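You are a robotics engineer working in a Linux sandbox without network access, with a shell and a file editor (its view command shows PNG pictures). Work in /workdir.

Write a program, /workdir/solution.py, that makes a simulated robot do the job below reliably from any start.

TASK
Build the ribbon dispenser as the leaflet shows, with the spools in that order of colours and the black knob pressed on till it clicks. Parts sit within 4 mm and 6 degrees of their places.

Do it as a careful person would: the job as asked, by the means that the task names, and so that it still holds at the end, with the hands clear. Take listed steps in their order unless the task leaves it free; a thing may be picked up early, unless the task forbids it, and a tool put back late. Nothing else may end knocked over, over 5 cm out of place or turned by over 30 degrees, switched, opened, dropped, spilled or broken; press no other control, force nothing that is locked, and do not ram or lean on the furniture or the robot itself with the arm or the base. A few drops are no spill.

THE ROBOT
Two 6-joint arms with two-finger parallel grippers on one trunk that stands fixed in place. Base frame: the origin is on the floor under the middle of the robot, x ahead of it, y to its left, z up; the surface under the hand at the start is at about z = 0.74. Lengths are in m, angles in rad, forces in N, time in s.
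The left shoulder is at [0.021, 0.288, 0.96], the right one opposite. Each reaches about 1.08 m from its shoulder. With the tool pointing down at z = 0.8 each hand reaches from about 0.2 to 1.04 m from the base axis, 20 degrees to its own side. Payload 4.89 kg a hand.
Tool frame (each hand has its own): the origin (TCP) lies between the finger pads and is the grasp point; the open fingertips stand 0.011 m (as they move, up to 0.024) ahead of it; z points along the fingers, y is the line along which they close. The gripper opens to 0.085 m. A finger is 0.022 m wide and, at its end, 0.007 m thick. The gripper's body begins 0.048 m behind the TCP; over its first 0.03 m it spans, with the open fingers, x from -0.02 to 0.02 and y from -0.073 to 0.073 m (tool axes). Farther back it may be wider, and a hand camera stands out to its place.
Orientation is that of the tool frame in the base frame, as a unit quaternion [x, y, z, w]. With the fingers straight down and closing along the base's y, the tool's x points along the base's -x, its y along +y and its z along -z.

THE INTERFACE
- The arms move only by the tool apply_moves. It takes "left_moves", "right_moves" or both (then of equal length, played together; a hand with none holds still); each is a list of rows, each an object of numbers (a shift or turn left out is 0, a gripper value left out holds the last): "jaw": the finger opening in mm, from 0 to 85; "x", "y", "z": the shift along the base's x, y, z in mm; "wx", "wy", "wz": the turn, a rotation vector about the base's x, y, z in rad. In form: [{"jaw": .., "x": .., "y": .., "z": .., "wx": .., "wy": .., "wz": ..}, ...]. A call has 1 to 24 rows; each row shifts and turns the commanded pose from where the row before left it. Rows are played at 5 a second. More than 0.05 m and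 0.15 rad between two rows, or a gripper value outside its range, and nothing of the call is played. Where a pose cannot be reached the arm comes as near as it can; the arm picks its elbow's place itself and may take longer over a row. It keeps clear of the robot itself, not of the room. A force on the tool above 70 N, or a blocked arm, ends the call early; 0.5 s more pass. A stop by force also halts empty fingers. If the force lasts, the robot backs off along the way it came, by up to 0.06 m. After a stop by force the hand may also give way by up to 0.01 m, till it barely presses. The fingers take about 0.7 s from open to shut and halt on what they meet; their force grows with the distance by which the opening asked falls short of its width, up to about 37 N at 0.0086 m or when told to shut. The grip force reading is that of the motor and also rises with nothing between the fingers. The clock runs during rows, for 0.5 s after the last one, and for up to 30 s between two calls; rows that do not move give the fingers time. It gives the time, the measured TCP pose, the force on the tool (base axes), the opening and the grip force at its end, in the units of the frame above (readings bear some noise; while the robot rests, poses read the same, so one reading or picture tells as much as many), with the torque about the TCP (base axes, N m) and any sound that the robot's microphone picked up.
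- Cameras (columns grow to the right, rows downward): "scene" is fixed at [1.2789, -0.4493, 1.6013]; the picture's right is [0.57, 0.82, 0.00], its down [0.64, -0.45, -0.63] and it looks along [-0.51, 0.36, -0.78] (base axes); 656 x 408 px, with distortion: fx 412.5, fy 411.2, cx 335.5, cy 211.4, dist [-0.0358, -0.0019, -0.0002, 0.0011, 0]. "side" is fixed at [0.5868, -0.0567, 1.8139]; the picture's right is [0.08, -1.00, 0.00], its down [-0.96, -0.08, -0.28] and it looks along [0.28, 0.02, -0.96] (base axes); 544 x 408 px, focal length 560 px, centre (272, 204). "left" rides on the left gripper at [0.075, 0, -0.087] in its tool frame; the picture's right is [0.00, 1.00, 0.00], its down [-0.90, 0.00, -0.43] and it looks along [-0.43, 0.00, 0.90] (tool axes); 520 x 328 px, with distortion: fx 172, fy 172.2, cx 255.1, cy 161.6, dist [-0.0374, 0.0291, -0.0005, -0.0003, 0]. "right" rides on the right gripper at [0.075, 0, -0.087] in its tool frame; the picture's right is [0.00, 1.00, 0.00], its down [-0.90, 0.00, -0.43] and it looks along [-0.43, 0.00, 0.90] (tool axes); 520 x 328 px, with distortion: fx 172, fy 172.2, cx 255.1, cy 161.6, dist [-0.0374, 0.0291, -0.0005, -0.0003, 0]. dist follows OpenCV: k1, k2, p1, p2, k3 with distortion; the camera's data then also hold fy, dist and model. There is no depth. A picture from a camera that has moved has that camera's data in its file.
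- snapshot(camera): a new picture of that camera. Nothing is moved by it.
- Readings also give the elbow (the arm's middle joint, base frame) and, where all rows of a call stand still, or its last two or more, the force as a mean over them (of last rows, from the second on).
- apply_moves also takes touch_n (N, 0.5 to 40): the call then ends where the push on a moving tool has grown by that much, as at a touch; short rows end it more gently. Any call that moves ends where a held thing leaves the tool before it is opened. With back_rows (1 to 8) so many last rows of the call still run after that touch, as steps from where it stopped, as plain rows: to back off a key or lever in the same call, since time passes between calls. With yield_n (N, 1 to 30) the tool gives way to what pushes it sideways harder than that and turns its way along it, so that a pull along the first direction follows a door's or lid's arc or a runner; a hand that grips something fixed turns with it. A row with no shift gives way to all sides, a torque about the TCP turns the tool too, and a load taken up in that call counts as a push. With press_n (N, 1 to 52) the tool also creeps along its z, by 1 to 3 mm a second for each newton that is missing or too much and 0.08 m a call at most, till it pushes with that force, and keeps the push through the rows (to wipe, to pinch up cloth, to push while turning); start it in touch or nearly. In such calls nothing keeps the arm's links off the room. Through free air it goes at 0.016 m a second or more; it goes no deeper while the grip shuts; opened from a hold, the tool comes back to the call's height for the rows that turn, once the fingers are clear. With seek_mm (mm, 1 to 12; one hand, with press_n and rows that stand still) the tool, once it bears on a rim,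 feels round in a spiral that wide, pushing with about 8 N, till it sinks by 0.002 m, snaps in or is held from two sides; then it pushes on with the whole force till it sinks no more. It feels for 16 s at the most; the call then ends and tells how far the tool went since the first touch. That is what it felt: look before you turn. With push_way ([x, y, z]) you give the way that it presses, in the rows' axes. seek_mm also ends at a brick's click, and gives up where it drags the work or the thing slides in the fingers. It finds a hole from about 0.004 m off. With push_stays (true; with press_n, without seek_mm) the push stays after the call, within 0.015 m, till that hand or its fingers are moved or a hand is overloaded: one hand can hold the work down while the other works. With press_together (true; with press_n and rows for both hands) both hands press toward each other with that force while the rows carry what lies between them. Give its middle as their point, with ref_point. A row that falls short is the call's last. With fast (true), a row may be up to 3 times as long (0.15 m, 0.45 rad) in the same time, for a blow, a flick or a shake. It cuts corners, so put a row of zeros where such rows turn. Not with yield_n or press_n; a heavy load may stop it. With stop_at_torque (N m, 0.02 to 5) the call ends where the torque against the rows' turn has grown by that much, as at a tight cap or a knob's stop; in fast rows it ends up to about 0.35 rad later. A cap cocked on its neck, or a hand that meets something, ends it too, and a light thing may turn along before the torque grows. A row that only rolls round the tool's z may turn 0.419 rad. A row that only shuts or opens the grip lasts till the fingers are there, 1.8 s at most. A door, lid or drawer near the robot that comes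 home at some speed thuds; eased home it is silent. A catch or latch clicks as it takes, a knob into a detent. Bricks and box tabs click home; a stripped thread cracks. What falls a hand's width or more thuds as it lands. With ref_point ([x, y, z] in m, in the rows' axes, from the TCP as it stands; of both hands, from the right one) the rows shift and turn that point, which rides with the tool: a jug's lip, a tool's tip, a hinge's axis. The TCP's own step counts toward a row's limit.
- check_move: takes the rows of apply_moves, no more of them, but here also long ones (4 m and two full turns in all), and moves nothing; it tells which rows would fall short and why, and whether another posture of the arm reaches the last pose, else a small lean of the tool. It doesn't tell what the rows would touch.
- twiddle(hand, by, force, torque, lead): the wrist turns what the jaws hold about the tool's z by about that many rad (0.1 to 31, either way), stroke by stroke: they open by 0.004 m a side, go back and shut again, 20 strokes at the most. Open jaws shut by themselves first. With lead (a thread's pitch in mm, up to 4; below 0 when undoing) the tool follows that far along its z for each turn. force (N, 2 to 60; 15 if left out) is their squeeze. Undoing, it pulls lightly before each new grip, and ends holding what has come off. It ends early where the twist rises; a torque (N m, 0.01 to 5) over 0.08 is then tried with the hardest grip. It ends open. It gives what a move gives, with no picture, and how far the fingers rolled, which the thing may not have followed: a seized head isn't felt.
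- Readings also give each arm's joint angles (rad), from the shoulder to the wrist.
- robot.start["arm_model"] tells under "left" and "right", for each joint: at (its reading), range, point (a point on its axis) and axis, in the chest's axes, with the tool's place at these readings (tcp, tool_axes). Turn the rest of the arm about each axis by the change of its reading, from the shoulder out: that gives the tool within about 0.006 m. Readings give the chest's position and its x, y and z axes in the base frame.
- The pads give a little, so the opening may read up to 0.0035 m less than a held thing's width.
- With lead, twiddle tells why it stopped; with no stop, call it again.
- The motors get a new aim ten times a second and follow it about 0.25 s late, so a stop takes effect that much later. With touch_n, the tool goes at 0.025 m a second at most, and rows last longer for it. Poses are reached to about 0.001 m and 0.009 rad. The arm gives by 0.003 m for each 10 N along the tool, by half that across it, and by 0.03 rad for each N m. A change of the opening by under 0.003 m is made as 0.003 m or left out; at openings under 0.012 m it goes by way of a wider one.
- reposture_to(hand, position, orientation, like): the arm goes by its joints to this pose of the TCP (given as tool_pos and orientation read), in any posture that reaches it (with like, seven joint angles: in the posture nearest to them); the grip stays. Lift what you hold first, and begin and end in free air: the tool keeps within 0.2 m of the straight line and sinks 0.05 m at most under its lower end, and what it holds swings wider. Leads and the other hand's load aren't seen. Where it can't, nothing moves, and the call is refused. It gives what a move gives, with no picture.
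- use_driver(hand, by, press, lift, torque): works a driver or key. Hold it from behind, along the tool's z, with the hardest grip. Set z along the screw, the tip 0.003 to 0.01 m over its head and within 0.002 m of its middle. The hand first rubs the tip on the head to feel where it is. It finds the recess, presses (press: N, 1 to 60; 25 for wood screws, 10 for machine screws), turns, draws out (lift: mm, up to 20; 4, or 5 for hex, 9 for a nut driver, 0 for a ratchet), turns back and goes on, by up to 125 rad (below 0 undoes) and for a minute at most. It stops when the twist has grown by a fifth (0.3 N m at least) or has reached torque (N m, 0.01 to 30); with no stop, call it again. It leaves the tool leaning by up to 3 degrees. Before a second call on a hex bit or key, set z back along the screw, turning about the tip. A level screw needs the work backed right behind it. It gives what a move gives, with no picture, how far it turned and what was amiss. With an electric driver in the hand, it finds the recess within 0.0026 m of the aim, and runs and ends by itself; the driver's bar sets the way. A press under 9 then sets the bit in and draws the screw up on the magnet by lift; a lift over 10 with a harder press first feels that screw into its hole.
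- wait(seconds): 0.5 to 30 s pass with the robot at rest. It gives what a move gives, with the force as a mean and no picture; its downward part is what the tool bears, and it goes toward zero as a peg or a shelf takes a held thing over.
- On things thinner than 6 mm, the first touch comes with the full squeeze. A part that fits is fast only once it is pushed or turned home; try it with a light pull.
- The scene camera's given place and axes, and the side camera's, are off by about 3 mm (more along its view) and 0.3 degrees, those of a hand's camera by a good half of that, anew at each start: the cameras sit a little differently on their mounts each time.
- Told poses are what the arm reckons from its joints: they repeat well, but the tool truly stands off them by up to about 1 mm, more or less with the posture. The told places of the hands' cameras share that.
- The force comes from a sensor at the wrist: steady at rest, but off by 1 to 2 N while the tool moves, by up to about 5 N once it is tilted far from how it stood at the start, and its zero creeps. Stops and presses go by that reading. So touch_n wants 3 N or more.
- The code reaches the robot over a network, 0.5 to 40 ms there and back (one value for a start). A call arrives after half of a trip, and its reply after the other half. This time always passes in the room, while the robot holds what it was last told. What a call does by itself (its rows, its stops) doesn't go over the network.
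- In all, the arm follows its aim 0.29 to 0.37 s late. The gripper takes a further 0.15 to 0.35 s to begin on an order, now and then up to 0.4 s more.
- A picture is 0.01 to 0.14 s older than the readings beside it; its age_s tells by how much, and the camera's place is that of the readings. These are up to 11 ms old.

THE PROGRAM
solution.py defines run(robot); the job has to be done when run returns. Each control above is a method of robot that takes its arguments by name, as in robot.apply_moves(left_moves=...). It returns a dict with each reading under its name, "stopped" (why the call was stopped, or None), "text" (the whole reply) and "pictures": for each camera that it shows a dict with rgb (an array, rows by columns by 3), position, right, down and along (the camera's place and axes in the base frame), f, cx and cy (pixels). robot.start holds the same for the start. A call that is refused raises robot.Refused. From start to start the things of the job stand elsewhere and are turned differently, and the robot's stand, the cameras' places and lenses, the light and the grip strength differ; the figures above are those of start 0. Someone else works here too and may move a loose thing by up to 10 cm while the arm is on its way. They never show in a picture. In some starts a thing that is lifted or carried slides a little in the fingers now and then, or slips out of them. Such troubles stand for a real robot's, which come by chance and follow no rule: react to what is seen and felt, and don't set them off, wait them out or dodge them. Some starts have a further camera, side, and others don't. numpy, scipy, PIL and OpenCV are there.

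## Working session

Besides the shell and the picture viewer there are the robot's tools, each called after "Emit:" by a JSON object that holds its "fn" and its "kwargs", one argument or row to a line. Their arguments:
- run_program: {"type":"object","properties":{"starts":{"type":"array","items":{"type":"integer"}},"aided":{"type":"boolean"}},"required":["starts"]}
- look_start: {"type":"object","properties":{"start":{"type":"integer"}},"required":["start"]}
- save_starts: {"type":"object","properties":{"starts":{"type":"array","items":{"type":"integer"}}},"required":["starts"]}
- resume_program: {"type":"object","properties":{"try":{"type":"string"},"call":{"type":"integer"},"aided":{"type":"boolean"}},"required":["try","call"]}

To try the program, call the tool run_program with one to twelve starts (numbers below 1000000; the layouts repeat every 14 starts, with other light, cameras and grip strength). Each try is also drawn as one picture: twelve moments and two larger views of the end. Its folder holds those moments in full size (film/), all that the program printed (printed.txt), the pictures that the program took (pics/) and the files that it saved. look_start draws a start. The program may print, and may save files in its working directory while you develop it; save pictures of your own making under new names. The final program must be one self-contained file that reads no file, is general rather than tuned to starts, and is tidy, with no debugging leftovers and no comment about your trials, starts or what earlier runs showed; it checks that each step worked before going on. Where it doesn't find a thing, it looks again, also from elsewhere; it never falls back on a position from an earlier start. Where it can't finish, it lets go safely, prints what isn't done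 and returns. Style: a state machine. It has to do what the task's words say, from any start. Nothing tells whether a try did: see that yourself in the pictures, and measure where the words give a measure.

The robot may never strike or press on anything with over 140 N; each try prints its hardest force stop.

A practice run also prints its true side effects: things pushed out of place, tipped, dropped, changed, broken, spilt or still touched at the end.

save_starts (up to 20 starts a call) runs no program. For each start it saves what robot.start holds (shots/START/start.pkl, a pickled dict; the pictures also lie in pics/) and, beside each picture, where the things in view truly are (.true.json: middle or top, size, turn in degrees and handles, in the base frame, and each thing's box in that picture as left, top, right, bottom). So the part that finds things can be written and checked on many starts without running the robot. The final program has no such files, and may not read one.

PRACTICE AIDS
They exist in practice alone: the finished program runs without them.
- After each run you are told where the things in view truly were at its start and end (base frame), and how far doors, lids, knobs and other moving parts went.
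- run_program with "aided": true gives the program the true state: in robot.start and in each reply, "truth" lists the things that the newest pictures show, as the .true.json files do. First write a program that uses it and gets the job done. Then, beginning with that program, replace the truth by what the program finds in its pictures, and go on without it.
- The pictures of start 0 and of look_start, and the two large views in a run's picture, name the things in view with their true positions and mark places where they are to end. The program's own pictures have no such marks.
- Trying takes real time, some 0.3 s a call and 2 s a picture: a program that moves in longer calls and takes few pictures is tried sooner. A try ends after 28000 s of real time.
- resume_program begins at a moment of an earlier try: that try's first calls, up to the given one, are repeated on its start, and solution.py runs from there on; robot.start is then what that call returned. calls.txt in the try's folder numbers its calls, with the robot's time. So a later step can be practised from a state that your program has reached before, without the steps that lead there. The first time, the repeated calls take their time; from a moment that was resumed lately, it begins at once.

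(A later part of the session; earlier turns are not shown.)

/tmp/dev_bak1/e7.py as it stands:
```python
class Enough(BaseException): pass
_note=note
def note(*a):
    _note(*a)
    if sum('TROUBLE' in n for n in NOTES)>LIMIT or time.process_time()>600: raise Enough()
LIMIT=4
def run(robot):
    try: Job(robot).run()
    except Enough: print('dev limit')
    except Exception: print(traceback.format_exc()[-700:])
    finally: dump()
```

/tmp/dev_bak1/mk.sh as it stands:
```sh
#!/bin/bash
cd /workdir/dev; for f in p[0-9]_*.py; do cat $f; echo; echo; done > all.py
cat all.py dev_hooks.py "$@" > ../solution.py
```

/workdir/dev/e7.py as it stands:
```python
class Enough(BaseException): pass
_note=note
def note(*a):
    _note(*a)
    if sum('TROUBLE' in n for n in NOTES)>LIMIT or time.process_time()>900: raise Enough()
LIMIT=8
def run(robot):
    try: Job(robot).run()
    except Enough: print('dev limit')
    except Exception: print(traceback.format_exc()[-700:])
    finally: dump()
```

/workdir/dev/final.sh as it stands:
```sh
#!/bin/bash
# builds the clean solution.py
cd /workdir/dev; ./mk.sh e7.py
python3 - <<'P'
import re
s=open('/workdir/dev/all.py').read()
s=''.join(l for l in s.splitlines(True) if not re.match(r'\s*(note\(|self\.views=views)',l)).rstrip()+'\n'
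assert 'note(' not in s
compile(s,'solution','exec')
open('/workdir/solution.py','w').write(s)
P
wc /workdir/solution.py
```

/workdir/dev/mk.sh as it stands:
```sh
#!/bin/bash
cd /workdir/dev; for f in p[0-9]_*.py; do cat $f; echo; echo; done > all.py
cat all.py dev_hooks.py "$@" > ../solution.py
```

View /workdir/runs/022_start87/film.png

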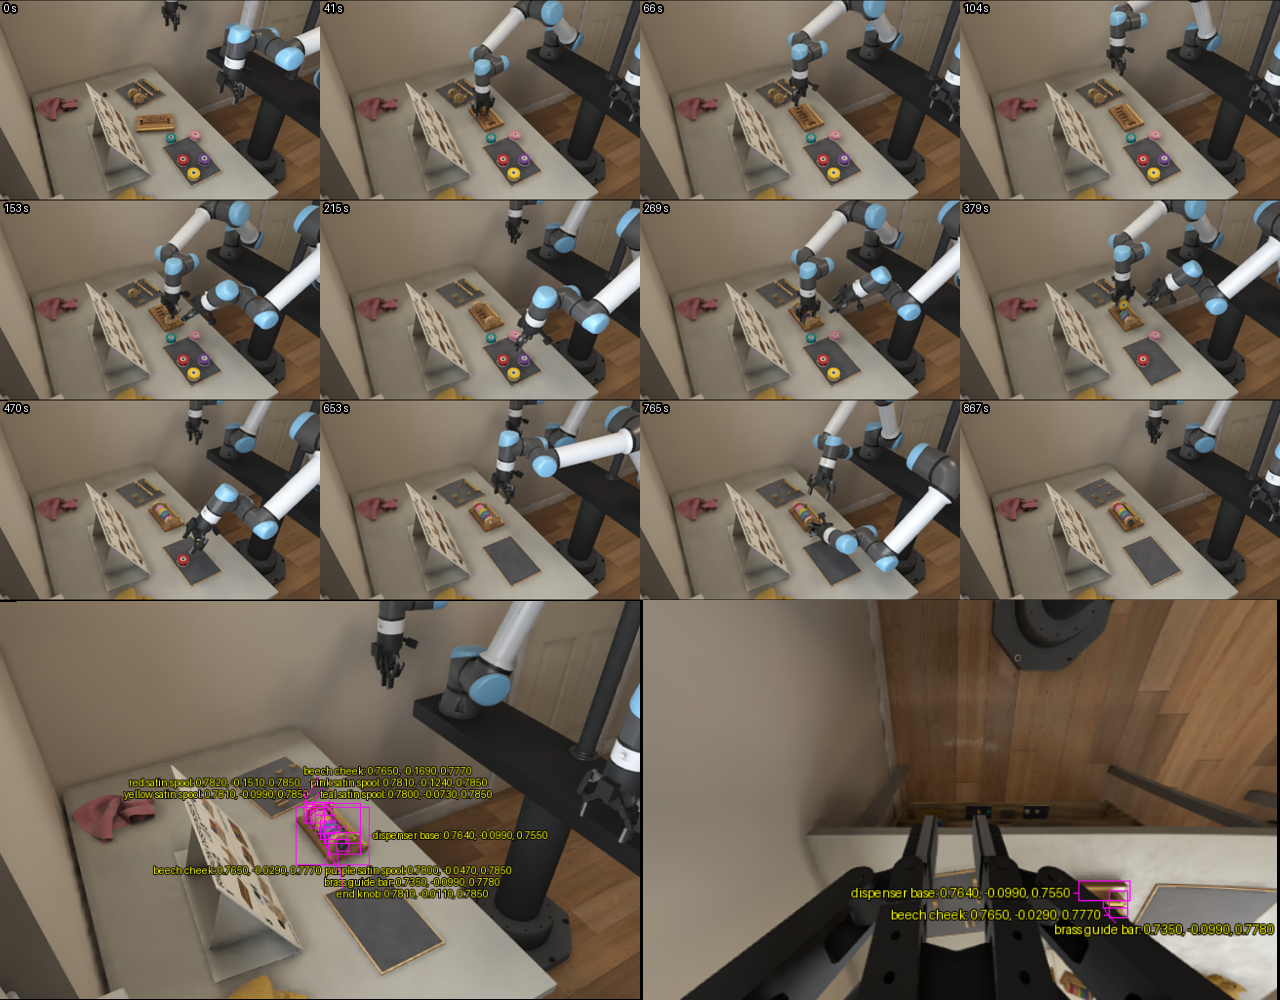

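```bash
cd /workdir/runs; grep -n -B6 -A12 "stopped in row 1 (left" 022_start92/notes.txt | cut -c1-230 | grep -v settle | head -30; grep -n -B14 -A3 "knob sits badly" 022_start92/notes.txt | cut -c1-170 | grep -v settle
```

```text
156-299/45 spool 2 s0.74 w0.64 n537 at [851.  168.6 754.6] v68 d [ 0.1 -0.1  0.5] [-0.2 -0.2 -0.3]
159-305/45 closed spool 2 52.1 [0.2 0.3 0.2] [0.2 0.3 0.6] lean 2
160-306/45 == HAND_OVER spool 2 #215
161-314/46 held spool 2 s0.76 w0.64 t0.8 n468 at [776.2 153.6 832.8] v70 d [ 1.7  1.4 -0.2] [ 0.8 -0.  -1.9]
162:314/46    ! ['stopped in row 1 (left hand): the held thing left the tool; the commanded pose is now the measured one']
163:316/46 TROUBLE right hand: stopped in row 1 (left hand): the held thing left the tool; the commanded pose is now the measured one
164-316/46 == RECOVER spool 2 #220
165-322/46 TROUBLE left hand: the spool 2 has slipped out
166-322/46 == RECOVER spool 2 #222
167-326/46 == SURVEY spool 2 #224
168-342/47 confirm base s0.66 w0.51 t0.9 n2471 at [765.5   1.5 760. ] v77 d [-0.3  0.1  0.3] [-0.2  0.6 -0.1]
169-342/47 confirm spool 2 s0.13 w0.09 t0.1 n154 at [776.6 152.8 850.2] v77 d [ 0.2 -0.3 -0.8] [-5.4 -0.4  2.7]
170-342/47 confirm spool 3 s0.92 w0.88 t1.0 n606 at [775.7 415.9 756.6] v72 d [-0.3 -1.1  0.8] [-0.1  0.3 -0. ]
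171-342/47 confirm spool 4 s0.88 w0.84 t1.0 n838 at [759.9 236.5 755.6] v73 d [ 0.4 -0.5 -0.8] [ 0.9 -0.1  0. ]
172-342/47 confirm spool 5 s0.89 w0.85 t1.0 n904 at [873.2 281.6 755.4] v73 d [-0.2  0.3 -0.2] [ 0.6  0.4 -0. ]
173-342/47 confirm spindle s0.88 w0.80 t1.0 n454 at [ 769.  -258.1  760.2] v77 d [ 1.2 -0.7  1.5] [ 1.2 -0.4  0. ]
174-342/47 confirm knob s0.86 w0.80 t1.0 n465 at [ 893.3 -360.3  756.4] v76 d [-0.6 -1.7  0.3] [-0.9 -1.2  0.2]
175-342/48 confirm guide bar s0.61 w0.57 t1.0 n317 at [ 713.9 -257.4  761.1] v77 d [-0.1 -1.3 -0.1] [ 0.1 -8.8 -0.2]
412-824/111 confirm knob s0.82 w0.73 t1.0 n458 at [878.2 -45.6 752. ] v169 d [-0.2 -1.2 -0.4] [-0.7 -1.8 -0.5]
413-824/118   found knob s0.82 w0.73 t1.0 n462 at [878.2 -45.6 752. ] v169
414-824/118 == TAKE knob #550
415-824/118 choose fit left
416-839/119 knob s0.92 w0.87 n162 at [878.  -44.9 752. ] v170 d [-0.2  0.7 -0.1] [ 0.2 -0.4  0.7]
417-840/119 knob s0.89 w0.84 n313 at [877.9 -44.9 751.7] v171 d [-0.   0.  -0.2] [ 0.1 -0.3 -0.2]
421-847/119 closed knob 24.8 [ 0.2  0.5 -0.2] [-0.8 -0.2 -0.6] lean 15
422-849/119 == FIT knob #561
423-858/120 base s0.25 w0.16 n78 at [767.9   3.7 757.4] v172 d [ 2.   0.1 -2. ] [-0.   0.   1.6]
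424-858/120 base s0.70 w0.68 n1673 at [766.8   3.3 759.3] v173 d [ 0.9 -0.3 -0.1] [-0.1  0.1 -0.2]
425-858/121 held knob s0.71 w0.56 t1.0 n168 at [782.7 124.3 786.4] v173 d [0.8 4.  1.8] [-1.6 -0.3 -1.4]
426:858/121 TROUBLE the knob sits badly in the hand
427-858/121 == RECOVER knob #565
428-878/122 == SURVEY knob #573
429-894/123 confirm base s0.67 w0.59 t0.9 n3152 at [765.6   3.7 759.5] v180 d [-0.3  0.1  0.1] [-0.4  0.4 -0.2]
```

```bash
cd /workdir/dev; ./final.sh; cp ../solution.py old/final_c.py; ./mk.sh e7.py
```

```text
 1952 12234 99066 /workdir/solution.py
```

Emit:
{"fn": "run_program", "kwargs": {
  "starts": [93,94,95,96,97,98,99,128,129,130,131,132],
  "aided": true
}}

```text
start 93: the program ran to its end; ended at 926 s after 588 calls; force stops 0; side effects: none; picture: runs/023_start93/film.png
truly, at the start (base frame, m): dispenser base middle [0.905, -0.067, 0.755], turned -25.0 degrees; purple satin spool middle [0.825, 0.303, 0.757], turned 30.0 degrees; teal satin spool middle [0.818, 0.207, 0.757], turned 45.0 degrees; yellow satin spool middle [0.93, 0.368, 0.757], turned 149.0 degrees; pink satin spool middle [0.768, 0.08, 0.751], turned -169.0 degrees; red satin spool middle [0.954, 0.267, 0.754], turned -176.0 degrees; beech cheek middle [0.904, -0.234, 0.777], turned -94.0 degrees; beech cheek middle [0.899, -0.294, 0.777], turned -94.0 degrees; spindle middle [0.817, -0.308, 0.76], turned -4.0 degrees; brass guide bar middle [0.763, -0.304, 0.76], turned 176.0 degrees; end knob middle [1.042, -0.305, 0.75], turned -82.0 degrees; frame board middle [0.848, -0.315, 0.749], turned -94.0 degrees
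truly, at the end (base frame, m): dispenser base middle [0.768, -0.067, 0.755], turned -90.0 degrees; purple satin spool middle [0.786, -0.015, 0.785], turned 0.0 degrees; teal satin spool middle [0.785, -0.041, 0.785], turned 1.0 degrees; yellow satin spool middle [0.785, -0.067, 0.786], turned -180.0 degrees; pink satin spool middle [0.785, -0.093, 0.785], turned -180.0 degrees; red satin spool middle [0.785, -0.119, 0.786], turned 0.0 degrees; beech cheek middle [0.769, 0.003, 0.777], turned -90.0 degrees; beech cheek middle [0.77, -0.137, 0.777], turned -90.0 degrees; spindle middle [0.785, -0.068, 0.785], turned 0.0 degrees; brass guide bar middle [0.739, -0.067, 0.778], turned 0.0 degrees; end knob middle [0.785, 0.02, 0.785], turned -180.0 degrees
699/111 TROUBLE the knob is not where it was
The ribbon dispenser is built.

start 94: the program ran to its end; ended at 838 s after 576 calls; force stops 0; side effects: none; picture: runs/023_start94/film.png
truly, at the start (base frame, m): dispenser base middle [0.861, -0.093, 0.755], turned -124.0 degrees; purple satin spool middle [0.82, 0.303, 0.757], turned 175.0 degrees; teal satin spool middle [0.895, 0.066, 0.756], turned 8.0 degrees; yellow satin spool middle [0.898, 0.279, 0.757], turned -90.0 degrees; pink satin spool middle [0.766, 0.086, 0.756], turned -81.0 degrees; red satin spool middle [0.903, 0.179, 0.757], turned 24.0 degrees; beech cheek middle [0.907, -0.282, 0.777], turned -90.0 degrees; beech cheek middle [0.907, -0.342, 0.777], turned -90.0 degrees; spindle middle [0.826, -0.362, 0.76], turned 0.0 degrees; brass guide bar middle [0.772, -0.362, 0.76], turned -180.0 degrees; end knob middle [0.933, -0.411, 0.756], turned -51.0 degrees; spool board middle [0.856, 0.195, 0.743], turned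 -90.0 degrees
truly, at the end (base frame, m): dispenser base middle [0.765, -0.084, 0.755], turned -91.0 degrees; purple satin spool middle [0.784, -0.031, 0.785], turned 179.0 degrees; teal satin spool middle [0.782, -0.058, 0.786], turned -1.0 degrees; yellow satin spool middle [0.782, -0.084, 0.785], turned -1.0 degrees; pink satin spool middle [0.783, -0.109, 0.785], turned 179.0 degrees; red satin spool middle [0.783, -0.136, 0.786], turned 179.0 degrees; beech cheek middle [0.767, -0.013, 0.777], turned -91.0 degrees; beech cheek middle [0.766, -0.153, 0.777], turned -91.0 degrees; spindle middle [0.783, -0.084, 0.785], turned -1.0 degrees; brass guide bar middle [0.736, -0.084, 0.778], turned -1.0 degrees; end knob middle [0.783, 0.004, 0.785], turned -1.0 degrees
479/76 TROUBLE the spool 5 is not where it was
The ribbon dispenser is built.

start 95: the program ran to its end; ended at 822 s after 564 calls; force stops 0; side effects: none; picture: runs/023_start95/film.png
truly, at the start (base frame, m): dispenser base middle [0.859, -0.024, 0.755], turned 40.0 degrees; purple satin spool middle [0.831, 0.299, 0.757], turned -92.0 degrees; teal satin spool middle [0.911, 0.171, 0.757], turned -92.0 degrees; yellow satin spool middle [0.917, 0.338, 0.757], turned -92.0 degrees; pink satin spool middle [0.829, 0.215, 0.757], turned -92.0 degrees; red satin spool middle [0.945, 0.258, 0.757], turned 37.0 degrees; beech cheek middle [0.907, -0.232, 0.777], turned -90.0 degrees; beech cheek middle [0.907, -0.292, 0.777], turned -90.0 degrees; spindle middle [0.826, -0.312, 0.76], turned 0.0 degrees; brass guide bar middle [0.772, -0.312, 0.76], turned -180.0 degrees; end knob middle [0.709, -0.275, 0.75], turned -95.0 degrees; frame board middle [0.857,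 -0.317, 0.749], turned -90.0 degrees; spool board middle [0.872, 0.256, 0.743], turned -92.0 degrees
truly, at the end (base frame, m): dispenser base middle [0.767, -0.027, 0.755], turned -90.0 degrees; purple satin spool middle [0.784, 0.025, 0.786], turned 0.0 degrees; teal satin spool middle [0.784, -0.001, 0.786], turned 0.0 degrees; yellow satin spool middle [0.785, -0.026, 0.785], turned 0.0 degrees; pink satin spool middle [0.784, -0.052, 0.785], turned 0.0 degrees; red satin spool middle [0.783, -0.079, 0.785], turned 180.0 degrees; beech cheek middle [0.769, 0.043, 0.777], turned -90.0 degrees; beech cheek middle [0.768, -0.097, 0.777], turned -90.0 degrees; spindle middle [0.784, -0.027, 0.785], turned 0.0 degrees; brass guide bar middle [0.738, -0.027, 0.778], turned 0.0 degrees; end knob middle [0.785, 0.06, 0.785], turned 0.0 degrees
370/68 TROUBLE the spool 3 is not where it was
The ribbon dispenser is built.

start 96: the program ran to its end; ended at 809 s after 543 calls; force stops 0; side effects: none; picture: runs/023_start96/film.png
truly, at the start (base frame, m): dispenser base middle [0.837, -0.008, 0.755], turned -75.0 degrees; purple satin spool middle [0.752, 0.353, 0.757], turned -92.0 degrees; teal satin spool middle [0.785, 0.18, 0.756], turned 50.0 degrees; yellow satin spool middle [0.854, 0.409, 0.757], turned -85.0 degrees; pink satin spool middle [0.749, 0.269, 0.757], turned -92.0 degrees; red satin spool middle [0.887, 0.307, 0.755], turned -169.0 degrees; beech cheek middle [0.857, -0.182, 0.777], turned -90.0 degrees; beech cheek middle [0.857, -0.242, 0.777], turned -90.0 degrees; spindle middle [0.776, -0.262, 0.76], turned 0.0 degrees; brass guide bar middle [0.722, -0.262, 0.76], turned -180.0 degrees; end knob middle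 [0.833, -0.326, 0.756], turned 68.0 degrees; frame board middle [0.807, -0.267, 0.749], turned -90.0 degrees; spool board middle [0.792, 0.31, 0.743], turned -92.0 degrees
truly, at the end (base frame, m): dispenser base middle [0.767, -0.004, 0.755], turned -90.0 degrees; purple satin spool middle [0.783, 0.049, 0.786], turned 0.0 degrees; teal satin spool middle [0.783, 0.023, 0.785], turned -179.0 degrees; yellow satin spool middle [0.785, -0.003, 0.785], turned -180.0 degrees; pink satin spool middle [0.784, -0.029, 0.785], turned 0.0 degrees; red satin spool middle [0.784, -0.056, 0.785], turned 0.0 degrees; beech cheek middle [0.767, 0.066, 0.777], turned -90.0 degrees; beech cheek middle [0.768, -0.073, 0.777], turned -90.0 degrees; spindle middle [0.784, -0.004, 0.785], turned 0.0 degrees; brass guide bar middle [0.738, -0.004, 0.778], turned 0.0 degrees; end knob middle [0.783, 0.084, 0.785], turned -180.0 degrees
The ribbon dispenser is built.

start 97: the program ran to its end; ended at 855 s after 584 calls; force stops 0; side effects: none; picture: runs/023_start97/film.png
truly, at the start (base frame, m): dispenser base middle [0.767, -0.106, 0.755], turned 178.0 degrees; purple satin spool middle [0.789, 0.292, 0.757], turned 98.0 degrees; teal satin spool middle [0.865, 0.112, 0.757], turned -21.0 degrees; yellow satin spool middle [0.861, 0.283, 0.757], turned -93.0 degrees; pink satin spool middle [0.738, 0.126, 0.757], turned -96.0 degrees; red satin spool middle [0.84, 0.208, 0.757], turned 153.0 degrees; beech cheek middle [0.841, -0.265, 0.777], turned -86.0 degrees; beech cheek middle [0.846, -0.325, 0.777], turned -86.0 degrees; spindle middle [0.766, -0.351, 0.76], turned 4.0 degrees; brass guide bar middle [0.713, -0.355, 0.76], turned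 -176.0 degrees; end knob middle [0.944, -0.47, 0.75], turned 30.0 degrees; spool board middle [0.815, 0.201, 0.743], turned -93.0 degrees; frame board middle [0.798, -0.353, 0.749], turned -86.0 degrees
truly, at the end (base frame, m): dispenser base middle [0.767, -0.069, 0.755], turned -90.0 degrees; purple satin spool middle [0.785, -0.017, 0.786], turned 180.0 degrees; teal satin spool middle [0.783, -0.043, 0.786], turned 0.0 degrees; yellow satin spool middle [0.784, -0.069, 0.785], turned -1.0 degrees; pink satin spool middle [0.784, -0.095, 0.786], turned 0.0 degrees; red satin spool middle [0.783, -0.121, 0.785], turned 0.0 degrees; beech cheek middle [0.768, 0.001, 0.777], turned -90.0 degrees; beech cheek middle [0.768, -0.139, 0.777], turned -90.0 degrees; spindle middle [0.784, -0.07, 0.785], turned 0.0 degrees; brass guide bar middle [0.738, -0.069, 0.778], turned 0.0 degrees; end knob middle [0.784, 0.018, 0.785], turned 180.0 degrees
633/103 TROUBLE the base is not where it was
The ribbon dispenser is built.

start 98: the program ran to its end; ended at 1070 s after 675 calls; force stops 0; side effects: none; picture: runs/023_start98/film.png
truly, at the start (base frame, m): dispenser base middle [0.86, -0.036, 0.755], turned -37.0 degrees; purple satin spool middle [0.796, 0.323, 0.757], turned -57.0 degrees; teal satin spool middle [0.852, 0.141, 0.757], turned -79.0 degrees; yellow satin spool middle [0.888, 0.361, 0.757], turned 167.0 degrees; pink satin spool middle [0.76, 0.208, 0.755], turned 63.0 degrees; red satin spool middle [0.909, 0.23, 0.757], turned -5.0 degrees; beech cheek middle [0.915, -0.232, 0.777], turned -90.0 degrees; beech cheek middle [0.915, -0.292, 0.777], turned -90.0 degrees; spindle middle [0.834, -0.312, 0.76],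 turned 0.0 degrees; brass guide bar middle [0.78, -0.312, 0.76], turned 180.0 degrees; end knob middle [0.965, -0.426, 0.756], turned 131.0 degrees; frame board middle [0.865, -0.317, 0.749], turned -90.0 degrees
truly, at the end (base frame, m): dispenser base middle [0.767, -0.047, 0.755], turned -91.0 degrees; purple satin spool middle [0.785, 0.005, 0.785], turned 179.0 degrees; teal satin spool middle [0.786, -0.021, 0.786], turned -1.0 degrees; yellow satin spool middle [0.785, -0.047, 0.786], turned -2.0 degrees; pink satin spool middle [0.783, -0.073, 0.785], turned 179.0 degrees; red satin spool middle [0.783, -0.1, 0.785], turned 179.0 degrees; beech cheek middle [0.77, 0.023, 0.777], turned -91.0 degrees; beech cheek middle [0.767, -0.117, 0.777], turned -91.0 degrees; spindle middle [0.784, -0.048, 0.785], turned -1.0 degrees; brass guide bar middle [0.738, -0.046, 0.778], turned -1.0 degrees; end knob middle [0.786, 0.04, 0.785], turned 179.0 degrees
211/62 TROUBLE right hand: the right cheek has slipped out
291/133 TROUBLE the right cheek is not where it was
438/169 TROUBLE the spool 1 is not where it was
The ribbon dispenser is built.

start 99: the program ran to its end; ended at 872 s after 579 calls; force stops 0; side effects: none; picture: runs/023_start99/film.png
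truly, at the start (base frame, m): dispenser base middle [0.85, -0.004, 0.755], turned -123.0 degrees; purple satin spool middle [0.759, 0.358, 0.757], turned -90.0 degrees; teal satin spool middle [0.788, 0.177, 0.755], turned -164.0 degrees; yellow satin spool middle [0.88, 0.397, 0.757], turned -86.0 degrees; pink satin spool middle [0.758, 0.274, 0.757], turned -90.0 degrees; red satin spool middle [0.889, 0.254, 0.756], turned 125.0 degrees; beech cheek middle [0.849, -0.172, 0.777], turned -88.0 degrees; beech cheek middle [0.85, -0.232, 0.777], turned -88.0 degrees; spindle middle [0.77, -0.255, 0.76], turned 2.0 degrees; brass guide bar middle [0.716, -0.256, 0.76], turned -178.0 degrees; end knob middle [0.981, -0.303, 0.75], turned -173.0 degrees; spool board middle [0.801, 0.315, 0.743], turned -90.0 degrees; frame board middle [0.801, -0.259, 0.749], turned -88.0 degrees
truly, at the end (base frame, m): dispenser base middle [0.766, 0.013, 0.755], turned -90.0 degrees; purple satin spool middle [0.782, 0.065, 0.786], turned 0.0 degrees; teal satin spool middle [0.782, 0.039, 0.786], turned 0.0 degrees; yellow satin spool middle [0.784, 0.013, 0.786], turned -180.0 degrees; pink satin spool middle [0.782, -0.013, 0.785], turned 0.0 degrees; red satin spool middle [0.782, -0.039, 0.785], turned 0.0 degrees; beech cheek middle [0.767, 0.083, 0.777], turned -90.0 degrees; beech cheek middle [0.767, -0.057, 0.777], turned -90.0 degrees; spindle middle [0.783, 0.013, 0.785], turned 0.0 degrees; brass guide bar middle [0.737, 0.014, 0.778], turned 0.0 degrees; end knob middle [0.783, 0.101, 0.785], turned 0.0 degrees
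40/13 TROUBLE the fingers did not close on the base
The ribbon dispenser is built.

start 128: the program ran to its end; ended at 981 s after 650 calls; force stops 0; side effects: none; picture: runs/023_start128/film.png
truly, at the start (base frame, m): dispenser base middle [0.803, -0.048, 0.755], turned -87.0 degrees; purple satin spool middle [0.775, 0.291, 0.757], turned -80.0 degrees; teal satin spool middle [0.787, 0.099, 0.754], turned -75.0 degrees; yellow satin spool middle [0.788, 0.364, 0.757], turned 16.0 degrees; pink satin spool middle [0.87, 0.104, 0.751], turned 121.0 degrees; red satin spool middle [0.918, 0.257, 0.755], turned 153.0 degrees; beech cheek middle [0.857, -0.232, 0.777], turned -90.0 degrees; beech cheek middle [0.857, -0.292, 0.777], turned -90.0 degrees; spindle middle [0.776, -0.312, 0.76], turned 0.0 degrees; brass guide bar middle [0.722, -0.312, 0.76], turned -180.0 degrees; end knob middle [0.661, -0.294, 0.75], turned 62.0 degrees; spool board middle [0.824, 0.257, 0.743], turned -80.0 degrees
truly, at the end (base frame, m): dispenser base middle [0.803, -0.046, 0.755], turned -87.0 degrees; purple satin spool middle [0.817, 0.007, 0.786], turned 3.0 degrees; teal satin spool middle [0.817, -0.02, 0.786], turned 3.0 degrees; yellow satin spool middle [0.82, -0.045, 0.786], turned 3.0 degrees; pink satin spool middle [0.822, -0.071, 0.785], turned -177.0 degrees; red satin spool middle [0.823, -0.097, 0.785], turned 3.0 degrees; beech cheek middle [0.8, 0.024, 0.777], turned -87.0 degrees; beech cheek middle [0.807, -0.116, 0.777], turned -87.0 degrees; spindle middle [0.82, -0.046, 0.785], turned 3.0 degrees; brass guide bar middle [0.774, -0.048, 0.778], turned 3.0 degrees; end knob middle [0.815, 0.042, 0.785], turned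 -177.0 degrees
655/141 TROUBLE the spool 5 sits badly in the hand
The ribbon dispenser is built.

start 129: the program ran to its end; ended at 818 s after 537 calls; force stops 0; side effects: none; picture: runs/023_start129/film.png
truly, at the start (base frame, m): dispenser base middle [0.837, -0.081, 0.755], turned 156.0 degrees; purple satin spool middle [0.76, 0.245, 0.757], turned -90.0 degrees; teal satin spool middle [0.822, 0.061, 0.755], turned 13.0 degrees; yellow satin spool middle [0.844, 0.287, 0.757], turned -90.0 degrees; pink satin spool middle [0.711, 0.101, 0.756], turned 125.0 degrees; red satin spool middle [0.844, 0.203, 0.757], turned -90.0 degrees; beech cheek middle [0.823, -0.288, 0.777], turned -80.0 degrees; beech cheek middle [0.834, -0.347, 0.777], turned -80.0 degrees; spindle middle [0.757, -0.381, 0.76], turned 10.0 degrees; brass guide bar middle [0.704, -0.39, 0.76], turned -170.0 degrees; end knob middle [0.984, -0.451, 0.75], turned -69.0 degrees; spool board middle [0.802, 0.203, 0.743], turned -90.0 degrees; frame board middle [0.789, -0.38, 0.749], turned -80.0 degrees
truly, at the end (base frame, m): dispenser base middle [0.764, -0.103, 0.755], turned -91.0 degrees; purple satin spool middle [0.78, -0.051, 0.785], turned -1.0 degrees; teal satin spool middle [0.78, -0.077, 0.785], turned 179.0 degrees; yellow satin spool middle [0.781, -0.103, 0.785], turned -1.0 degrees; pink satin spool middle [0.78, -0.129, 0.785], turned -1.0 degrees; red satin spool middle [0.78, -0.155, 0.785], turned 180.0 degrees; beech cheek middle [0.764, -0.173, 0.777], turned -91.0 degrees; beech cheek middle [0.765, -0.033, 0.777], turned -90.0 degrees; spindle middle [0.781, -0.104, 0.785], turned 0.0 degrees; brass guide bar middle [0.735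, -0.102, 0.778], turned 0.0 degrees; end knob middle [0.781, -0.016, 0.785], turned -1.0 degrees
The ribbon dispenser is built.

start 130: the program ran to its end; ended at 903 s after 616 calls; force stops 0; side effects: none; picture: runs/023_start130/film.png
truly, at the start (base frame, m): dispenser base middle [0.824, -0.044, 0.755], turned 18.0 degrees; purple satin spool middle [0.773, 0.291, 0.757], turned -93.0 degrees; teal satin spool middle [0.845, 0.148, 0.757], turned 97.0 degrees; yellow satin spool middle [0.828, 0.36, 0.757], turned 15.0 degrees; pink satin spool middle [0.723, 0.177, 0.757], turned -179.0 degrees; red satin spool middle [0.919, 0.265, 0.754], turned -60.0 degrees; beech cheek middle [0.844, -0.237, 0.777], turned -100.0 degrees; beech cheek middle [0.834, -0.296, 0.777], turned -100.0 degrees; spindle middle [0.751, -0.302, 0.76], turned -10.0 degrees; brass guide bar middle [0.697, -0.292, 0.76], turned 170.0 degrees; end knob middle [0.866, -0.352, 0.756], turned -134.0 degrees; frame board middle [0.78, -0.312, 0.749], turned -100.0 degrees; spool board middle [0.812, 0.247, 0.743], turned -93.0 degrees
truly, at the end (base frame, m): dispenser base middle [0.766, -0.033, 0.755], turned -90.0 degrees; purple satin spool middle [0.783, 0.019, 0.786], turned 0.0 degrees; teal satin spool middle [0.784, -0.007, 0.786], turned 180.0 degrees; yellow satin spool middle [0.784, -0.033, 0.785], turned 180.0 degrees; pink satin spool middle [0.784, -0.059, 0.785], turned 0.0 degrees; red satin spool middle [0.782, -0.085, 0.785], turned 180.0 degrees; beech cheek middle [0.768, 0.037, 0.777], turned -90.0 degrees; beech cheek middle [0.767, -0.103, 0.777], turned -90.0 degrees; spindle middle [0.783, -0.034, 0.785], turned 0.0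 degrees; brass guide bar middle [0.738, -0.033, 0.778], turned 0.0 degrees; end knob middle [0.784, 0.054, 0.785], turned 0.0 degrees
38/12 TROUBLE the fingers did not close on the base
686/122 TROUBLE the knob is not where it was
The ribbon dispenser is built.

start 131: the program ran to its end; ended at 893 s after 573 calls; force stops 0; side effects: none; picture: runs/023_start131/film.png
truly, at the start (base frame, m): dispenser base middle [0.838, 0.03, 0.755], turned -107.0 degrees; purple satin spool middle [0.804, 0.399, 0.757], turned -67.0 degrees; teal satin spool middle [0.894, 0.219, 0.757], turned -90.0 degrees; yellow satin spool middle [0.901, 0.379, 0.757], turned 8.0 degrees; pink satin spool middle [0.777, 0.187, 0.757], turned 3.0 degrees; red satin spool middle [0.983, 0.296, 0.751], turned -11.0 degrees; beech cheek middle [0.884, -0.177, 0.777], turned -91.0 degrees; beech cheek middle [0.883, -0.237, 0.777], turned -91.0 degrees; spindle middle [0.802, -0.255, 0.76], turned -1.0 degrees; brass guide bar middle [0.748, -0.254, 0.76], turned 179.0 degrees; end knob middle [1.025, -0.294, 0.75], turned -156.0 degrees; frame board middle [0.833, -0.261, 0.749], turned -91.0 degrees; spool board middle [0.852, 0.303, 0.743], turned -90.0 degrees
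truly, at the end (base frame, m): dispenser base middle [0.766, 0.002, 0.755], turned -90.0 degrees; purple satin spool middle [0.784, 0.054, 0.786], turned -180.0 degrees; teal satin spool middle [0.782, 0.028, 0.785], turned 0.0 degrees; yellow satin spool middle [0.784, 0.003, 0.785], turned -180.0 degrees; pink satin spool middle [0.783, -0.023, 0.785], turned 0.0 degrees; red satin spool middle [0.783, -0.05, 0.785], turned -180.0 degrees; beech cheek middle [0.767, 0.072, 0.777], turned -90.0 degrees; beech cheek middle [0.768, -0.068, 0.777], turned -90.0 degrees; brass guide bar middle [0.737, 0.002, 0.778], turned 0.0 degrees; end knob middle [0.783, 0.089, 0.785], turned 0.0 degrees
38/12 TROUBLE the base is not where it was
The ribbon dispenser is built.

start 132: the program ran to its end; ended at 819 s after 548 calls; force stops 0; side effects: none; picture: runs/023_start132/film.png
truly, at the start (base frame, m): dispenser base middle [0.887, -0.028, 0.755], turned -30.0 degrees; purple satin spool middle [0.815, 0.358, 0.757], turned -118.0 degrees; teal satin spool middle [0.896, 0.151, 0.754], turned -92.0 degrees; yellow satin spool middle [0.899, 0.379, 0.757], turned -87.0 degrees; pink satin spool middle [0.8, 0.145, 0.754], turned 27.0 degrees; red satin spool middle [0.952, 0.299, 0.755], turned 167.0 degrees; beech cheek middle [0.913, -0.189, 0.777], turned -87.0 degrees; beech cheek middle [0.916, -0.249, 0.777], turned -87.0 degrees; spindle middle [0.836, -0.273, 0.76], turned 3.0 degrees; brass guide bar middle [0.782, -0.275, 0.76], turned -177.0 degrees; end knob middle [0.72, -0.26, 0.75], turned 65.0 degrees; frame board middle [0.867, -0.276, 0.749], turned -87.0 degrees
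truly, at the end (base frame, m): dispenser base middle [0.765, -0.023, 0.755], turned -90.0 degrees; purple satin spool middle [0.781, 0.029, 0.786], turned 0.0 degrees; teal satin spool middle [0.783, 0.004, 0.786], turned 0.0 degrees; yellow satin spool middle [0.783, -0.022, 0.786], turned -180.0 degrees; pink satin spool middle [0.782, -0.048, 0.786], turned 180.0 degrees; red satin spool middle [0.781, -0.075, 0.786], turned 0.0 degrees; beech cheek middle [0.766, 0.047, 0.777], turned -90.0 degrees; beech cheek middle [0.766, -0.092, 0.777], turned -90.0 degrees; spindle middle [0.782, -0.023, 0.785], turned 0.0 degrees; brass guide bar middle [0.736, -0.023, 0.778], turned 0.0 degrees; end knob middle [0.782, 0.065, 0.785], turned 180.0 degrees
308/68 TROUBLE the spool 2 is not where it was
The ribbon dispenser is built.
```

```bash
cd /workdir/runs; for s in 99 130; do grep -B9 -A12 "did not close on the base" 023_start$s/notes.txt | cut -c1-170 | grep -v -E "settle|=="; echo; done; grep -B12 -A8 "TROUBLE the base" 023_start97/notes.txt | cut -c1-170 | grep -v settle; echo; grep -E "choose|closed|held|TROUBLE" 023_start128/notes.txt | grep -B7 -A8 TROUBLE | cut -c1-170
```

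```text
17/12 base path (765, 10) (765, 10) 17 16 0
17/13 choose 10 right
30/13 base s0.96 w0.92 n956 at [849.9  -7.2 763.9] v8 d [ 3.4 -1.  -0.8] [ 0.2 -0.3 -0.1]
32/13 base s0.95 w0.91 n1781 at [849.9  -7.1 763.8] v9 d [-0.   0.1 -0.1] [ 0.1 -0.2 -0. ]
35/13    ! ['stopped in row 1 (right hand): the held thing left the tool; the commanded pose is now the measured one']
37/13 closed base 5.7 [-3.4 -0.6  2.8] [-0.7  0.1 -0.3] lean 1
40/13 TROUBLE the fingers did not close on the base
61/13 confirm base s0.38 w0.33 t1.0 n927 at [851.3  -6.8 763.6] v16 d [ 1.4  0.3 -0.2] [-0.2  0.3 -0.3]
61/13 confirm leaflet s0.72 w0.40 t1.0 n440 at [1019.9  -37.4  746.8] v15 d [-0.3  3.  -0.1] [-0.4 -0.1 -0.7]
61/20   found base s0.64 w0.52 t1.0 n1715 at [865.2 -15.9 762.3] v16
61/22 base path (815, 30) (765, 10) 136 16 11
61/22 choose 10 right
73/22 base s0.94 w0.89 n942 at [867.4 -20.7 763.1] v17 d [ 2.2 -4.8  0.8] [-0.1 -0.2 -0.6]
75/22 base s0.93 w0.88 n1759 at [867.3 -20.5 763.3] v18 d [-0.1  0.2  0.2] [-0.1 -0.2 -0. ]

18/11   found leaflet s0.69 w0.61 t1.0 n691 at [977.8  60.7 742.7] v7
18/12 base path (765, -50) (765, -30) 227 0 4
18/12 choose 10 right
30/12 base s0.97 w0.95 n968 at [822.7 -44.1 759.6] v8 d [ 0.9 -0.6 -1. ] [ 0.3  0.  -0.3]
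31/12 base s0.73 w0.49 n1383 at [822.4 -44.4 759.3] v9 d [-0.3 -0.3 -0.4] [ 0.3 -0.   0. ]
37/12 closed base 0.0 [-0.2  0.3 -0.2] [ 0.3 -0.2 -7.2] lean 0
38/12 TROUBLE the fingers did not close on the base
58/12 confirm base s0.10 w0.03 t0.2 n217 at [824.8 -41.9 756.3] v16 d [ 2.5  2.4 -2.9] [ 0.  -0.   0.8]
58/13 confirm leaflet s0.85 w0.70 t0.9 n474 at [979.3  61.9 741.4] v16 d [ 1.6  1.2 -1.3] [-0.2  0.2 -0.5]
58/16   found base s0.86 w0.59 t1.0 n1188 at [792.2   8.5 758.4] v16
58/17 base path (765, -30) (765, -30) 9 0 0
58/17 choose 10 right
66/17 base s0.96 w0.93 n965 at [792.1   5.8 759.5] v17 d [-0.1 -2.6  1.2] [ 0.4  0.  -0.4]
67/17 base s0.94 w0.92 n1778 at [792.1   5.9 760.2] v18 d [-0.1  0.1  0.7] [0.4 0.2 0. ]

597/99 base s0.45 w0.45 n14 at [766.7 -67.2 758.7] v129 d [0.  2.6 0.3] [-0.  -0.   0.1]
597/99 base s0.65 w0.63 n1410 at [766.7 -69.5 757.3] v130 d [ 0.1  0.3 -1.1] [-0.2 -0.1  0.1]
597/100 held spindle s0.72 w0.58 t1.0 n287 at [ 783.4 -241.4  785.8] v130 d [ 0.3 -0.4  0.2] [-0.   0.  -0.1]
614/100 push 6 -3.9 [-1.5  3.9  0.4] [-0.3 -0.3  0.3]
630/100 push 6 -3.6 [-1.1  3.6  0.3] [-0.5 -3.9  1.9]
633/100 == CHECK spindle #443
633/101 base s0.61 w0.39 n850 at [766.2 -67.6 757.1] v131 d [-0.5  2.2 -1.2] [-0.3 -0.1  0.2]
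633/103 base s0.32 w0.24 n384 at [766.8 -67.3 757.9] v132 d [ 0.1  2.5 -0.5] [ 0.1 -0.2  0.4]
633/103 TROUBLE the base is not where it was
633/103 == RECOVER spindle #445
645/103 == SURVEY spindle #449
664/105 confirm base s0.58 w0.47 t0.8 n3071 at [766.5 -66.6 757.9] v139 d [-0.1  3.1 -0.5] [0.2 0.3 0. ]
664/105 confirm knob s0.89 w0.81 t1.0 n321 at [ 943.7 -470.4  749.1] v138 d [-0.8 -0.7 -0.4] [1.  2.2 0.2]
664/105 confirm guide bar s0.62 w0.49 t1.0 n320 at [ 711.6 -354.9  759.7] v139 d [-0.7 -0.2  0.1] [ 0.1  4.3 -0.2]
664/106 == AUDIT spindle #464
674/107 confirm base s0.65 w0.63 t0.9 n4230 at [766.7 -67.2 758.5] v142 d [ 0.2 -0.6  0.6] [-0.1 -0.1  0.2]
674/107 == NEXT spindle #470

573/123 held spool 5 s0.70 w0.65 t0.8 n443 at [808.  105.3 832.6] v131 d [ 1.   1.3 -0.6] [ 0.2 -0.7 -0.5]
580/123 closed spool 5 51.1 [-1.9 -2.5 -0.5] [ 0.3  0.2 -0.2] lean 35
591/126 held spool 5 s0.87 w0.73 t0.8 n417 at [821.9 -99.6 846.1] v133 d [-0.1  1.2  1.3] [ 0.6  0.  -0.5]
598/129 held spool 5 s0.74 w0.66 t1.0 n181 at [822.7 -98.9 800.6] v135 d [ 0.3 -0.6 -0.4] [-0.3 -0.   0. ]
637/140 choose fit right
649/140 closed spool 5 51.1 [-0.1 -0.5 -0.3] [-0.8 -0.4  1.2] lean 6
655/141 held spool 5 s0.89 w0.78 t0.8 n451 at [ 823.4 -101.7  844.9] v147 d [ 0.  -3.8  0.8] [-6.8 -0.4 -0. ]
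655/141 TROUBLE the spool 5 sits badly in the hand
713/147 choose fit right
726/147 closed spool 5 50.9 [-0.4  0.6  0.9] [-0.4 -0.4 -0.3] lean 0
734/149 held spool 5 s0.88 w0.76 t0.8 n444 at [822.3 -98.2 846.4] v164 d [ 0.1 -0.7  2.4] [-0.7 -0.   0.5]
741/150 held spool 5 s0.80 w0.74 t1.0 n234 at [822.5 -99.6 799.8] v166 d [-0.   0.2  0.3] [1.  0.  0.2]
767/155 choose fit right
775/155 closed spindle 23.5 [-0.6  0.4  0.3] [-1.2  0.7  0.3] lean 1
784/156 held spindle s0.81 w0.52 t1.0 n306 at [ 829.8 -229.2  785.7] v175 d [ 0.1 -1.8  0.9] [-1.1 -0.1 -0.1]
792/158 held spindle s0.81 w0.52 t1.0 n303 at [ 829.4 -219.7  784.8] v177 d [ 0.1 -0.2 -0.1] [-0.1 -0.  -0.1]
```

```bash
cd /workdir; grep -n -B12 -A8 'note("closed' dev/p8_job.py; grep -h -B5 "closed base" runs/0{17,19,21,22,23}_*/notes.txt | grep -E "closed base|base s" | awk '/base s/{z=$0} /closed/{match(z,/at \[[^]]*\]/); print substr(z,RSTART,RLENGTH), $0}' | cut -c1-110 | sort -k4 | awk '{print}' | sed 's/closed base//' | sort -t']' -k1.19 | tail -62 | awk 'NR%2==0'
```

```text
101-    def close_on(self, hand, part, grasp, tool, short=0):
102-        """Advances along the fingers and shuts them; they may stop that much short, on what the part lies on."""
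103-        goal = part.pose @ tool
104-        part.misses.append(goal)
105-        hand.go(backed(goal, 30))
106-        hand.settle(backed(goal, 30), within=1.0)
107-        if hand.go(shifted(hand.aim, 30 * goal[:3, 2]), step=5, touch=6):
108-            if gap(hand.tool, goal)[0] > short:
109-                raise Trouble("the fingers met something on their way round the " + part.name)
110-            hand.go(backed(hand.aim, 0.5 + tip_ahead(grasp.width) - tip_ahead(grasp.opening)))
111-        off = inv(goal) @ hand.tool
112-        hand.jaw(0)
113:        note("closed %s %.1f" % (part.name, hand.width), hand.force, off[:3, 3], "lean %.0f" % lean_of(goal))
114-        if not grasp.width - 4 < hand.width < grasp.width + 2:
115-            hand.jaw(max(grasp.opening, min(hand.width + 8, 85)))
116-            raise Trouble("the fingers did not close on the " + part.name)
117-        part.misses.pop()
118-        hand.held, hand.grip = part, inv(tool @ pose(off[:3, 3] * [1, 0, 1], turn(turn_of(off) * Y)))
119-
120-    def withdraw(self, hand):
121-        """Lifts the held part clear, or draws it back along the spindle's line."""
at [ 839.5 -120.   758.4] 74/26  47.9 [-1.4  0.1  1.9] [0.4 0.7 0.1] lean 1
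at [ 767.1 -107.4  759.6] 35/10  48.0 [-0.2 -0.1 -0.3] [-0.8 -0.7 -0.6] lean 1
at [862.8 -92.8 760.3] 37/12  47.9 [-1.5 -0.7  1.2] [-0.1  0.2 -0.6] lean 1
at [838.6  30.4 760.4] 48/19  48.0 [-1.6  0.5  1.7] [ 0.1  0.1 -0.8] lean 0
at [836.4  -7.2 760.8] 39/9  48.1 [-1.   1.9  2.6] [ 0.5 -0.2 -0.3] lean 0
at [859.1 -36.5 761.5] 38/13  48.1 [-1.4 -0.6  1. ] [-0.1  0.4  0.2] lean 0
at [858.  -18.5 761.8] 46/20  48.0 [-1.7 -0.5  1.8] [ 0.5  0.1 -0.1] lean 0
at [867.3 -20.5 763.3] 81/22  48.1 [ 0.9 -1.  -0.4] [-0.2  0.3  0.3] lean 10
at [849.7  -2.9 753.9] 43/16  48.0 [-0.1 -0.9  7.9] [ 0.7  0.1 -0.8] lean 1
at [787.7 -68.7 755.5] 69/18  48.1 [-2.7  1.5  4.2] [ 0.1  0.5 -0.6] lean 1
at [906.1 -70.3 755.8] 44/20  48.0 [0.1 0.2 2.8] [0.1 0.2 0. ] lean 10
at [861.3 -24.9 756. ] 36/12  48.1 [0.3 2.9 2.6] [-0.8 -0.2  0.6] lean 0
at [885.1 -30.2 756.5] 42/10  48.1 [-0.6  1.4  3.5] [-0.2 -0.7 -0.3] lean 10
at [788.4  12.6 756.9] 46/17  47.9 [-0.7  2.   2.2] [ 1.1 -0.3 -0.2] lean 0
at [860.5 -23.7 757.3] 40/15  48.0 [ 0.2 -0.3  1.9] [-0.3  0.1 -0.2] lean 0
at [836.3 -81.4 757.5] 36/11  48.1 [-1.1  0.   3.2] [-0.1 -0.1 -0.1] lean 0
at [790.8  12.6 757.6] 48/16  48.0 [-0.4  0.1  2.6] [0.4 0.2 0.4] lean 0
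at [904.1 -67.  757.7] 44/13  48.0 [-1.2  0.9  1.7] [ 1.1  0.9 -0.5] lean 20
at [838.5 -81.4 758. ] 36/12  48.0 [0.8 0.1 3.3] [-0.2 -0.1  0.6] lean 0
at [789.1  10.2 758.2] 39/9  48.0 [1.  1.2 2. ] [-0.2 -0.4  0.1] lean 0
at [859.2 -16.8 758.3] 43/17  48.1 [-2.  -0.2  0.8] [0.2 0.3 0.6] lean 0
at [791.3  11.3 758.6] 37/9  47.9 [-1.5  0.3  0.9] [ 0.3 -0.2 -0.4] lean 0
at [837.5  30.4 758.6] 42/9  48.0 [ 0.1 -1.   0.5] [-0.5  0.5 -0.1] lean 0
at [860.2 -23.2 758.9] 36/9  47.9 [ 0.7 -1.   2.3] [ 0.1 -0.3 -0.2] lean 1
at [822.4 -44.4 759.3] 37/12  0.0 [-0.2  0.3 -0.2] [ 0.3 -0.2 -7.2] lean 0
at [822.3 -44.8 759.4] 37/11  48.0 [-0.6 -1.2  0.4] [ 0.1  0.5 -0.2] lean 0
at [859.8 -18.  759.6] 36/9  48.1 [-1.1 -0.7  1.1] [ 0.   1.1 -0. ] lean 1
at [849.5  -5.  759.9] 36/9  47.9 [-1.9  0.4  0.8] [0.4 0.4 0.7] lean 1
```

```bash
cd /workdir/runs; awk -F/ '$1>=598 && $1<=656' 023_start128/notes.txt | cut -c1-170 | grep -v settle | head -50
```

```text
598/128 base s0.62 w0.54 n842 at [803.  -48.8 758.8] v134 d [ 0.3  0.4 -0.1] [-0.   0.1  0. ]
598/128 base s0.68 w0.64 n1475 at [804.  -48.4 758.7] v135 d [ 1.   0.3 -0.2] [-0.1  0.1 -0. ]
598/129 held spool 5 s0.74 w0.66 t1.0 n181 at [822.7 -98.9 800.6] v135 d [ 0.3 -0.6 -0.4] [-0.3 -0.   0. ]
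608/129 over [-0.4 -0.3 14.8] [2.6 3.2 7.5]
610/129 push 8 -0.1 [ 0.4  0.2 -0.1] [-0.2 -0.5  1. ]
613/129 == CHECK spool 5 #412
613/131 base s0.65 w0.55 n1266 at [802.9 -48.7 758.9] v136 d [-0.1  0.1  0.1] [-0.  -0.1 -0. ]
613/132 base s0.66 w0.66 n1580 at [804.2 -48.4 758.4] v137 d [ 1.3  0.3 -0.5] [-0.1  0.1 -0. ]
613/132 confirm left cheek s0.89 w0.72 t1.0 n153 at [799.7  21.  758.4] v137 d [ 0.2 -0.6  0.1] [-0.4 -0.  -0.5]
613/132 confirm right cheek s0.86 w0.76 t1.0 n157 at [ 807.6 -119.1  758.9] v137 d [-0.2 -0.2 -0.6] [ 1.5  1.1 -0.1]
613/132 confirm spool 1 s0.57 w0.53 t1.0 n390 at [816.8   5.  785.9] v137 d [-0.   0.2  1.1] [ 0.5 -0.   0.3]
613/132 confirm spool 2 s0.70 w0.56 t1.0 n384 at [817.3 -21.4 785.3] v137 d [-1.  -0.1  0.2] [ 0.8  0.  -0. ]
613/132 confirm spool 3 s0.69 w0.51 t0.9 n397 at [820.2 -47.1 785.4] v137 d [0.3 0.3 0.1] [ 0.3 -1.1 -0.1]
613/132 confirm spool 4 s0.63 w0.57 t0.9 n297 at [821.8 -74.3 785.4] v137 d [ 0.3 -0.7 -0.1] [-1.9 -0.1 -1.3]
613/133 confirm spool 5 s0.61 w0.41 t0.9 n263 at [823.6 -96.3 785.7] v137 d [0.6 3.4 0. ] [5.  0.4 3.9]
613/133 == AUDIT spool 5 #414
626/134 confirm base s0.63 w0.53 t0.9 n3563 at [803.3 -49.7 758. ] v140 d [ 0.4 -1.  -0.9] [-0.   0.2  0.1]
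626/134 confirm left cheek s0.84 w0.72 t1.0 n328 at [800.3  21.3 757.4] v140 d [ 0.6  0.7 -0. ] [ 0.4 -0.5  0.2]
626/134 confirm right cheek s0.85 w0.80 t1.0 n408 at [ 808.4 -120.2  758.2] v140 d [ 0.1 -0.3 -0.4] [ 0.4 -0.1 -0. ]
626/134 confirm spool 1 s0.69 w0.58 t0.9 n496 at [817.4   3.1 783.8] v140 d [ 0.3 -0.8 -0. ] [-2.6 -0.1 -2.4]
626/135 confirm spool 2 s0.58 w0.49 t0.8 n428 at [817.8 -20.6 783.8] v140 d [-0.9  1.7 -0.3] [ 3.8 -1.   1.2]
626/135 confirm spool 3 s0.68 w0.49 t0.8 n500 at [820.7 -47.8 783.4] v140 d [ 0.4  0.6 -0.9] [ 0.7 -1.   0.3]
626/135 confirm spool 4 s0.46 w0.40 t1.0 n345 at [822.  -73.6 784.9] v140 d [0.1 1.  0.4] [ 1.7 -1.6  1. ]
626/135 == NEXT spool 5 #421
626/135 == INSPECT spool 5 #421
637/135 confirm spool 5 s0.54 w0.53 t0.9 n401 at [822.8 -96.9 784.4] v143 d [-0.8 -0.6 -1.3] [ 0.6  0.1 -0.5]
637/139   found spool 5 s0.54 w0.53 t0.9 n401 at [822.8 -96.9 784.4] v143
637/139 == TAKE spool 5 #427
637/140 choose fit right
643/140 spool 5 s0.62 w0.50 n140 at [822.  -96.8 784.4] v144 d [-0.8  0.1  0. ] [ 1.5  0.2 -1.5]
644/140 spool 5 s0.58 w0.50 n254 at [822.2 -97.  784.4] v145 d [ 0.2 -0.1 -0. ] [-0.4 -0.  -0.3]
649/140 closed spool 5 51.1 [-0.1 -0.5 -0.3] [-0.8 -0.4  1.2] lean 6
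650/140 == FIT spool 5 #435
655/140 base s0.73 w0.69 n653 at [802.6 -50.  758.4] v146 d [-0.7 -0.3  0.4] [ 0.1  0.  -0.4]
655/141 base s0.74 w0.72 n1389 at [804.6 -49.  758.6] v147 d [2.  1.  0.2] [-0.2  0.1 -0.2]
655/141 held spool 5 s0.89 w0.78 t0.8 n451 at [ 823.4 -101.7  844.9] v147 d [ 0.  -3.8  0.8] [-6.8 -0.4 -0. ]
655/141 TROUBLE the spool 5 sits badly in the hand
655/141 == RECOVER spool 5 #439
```

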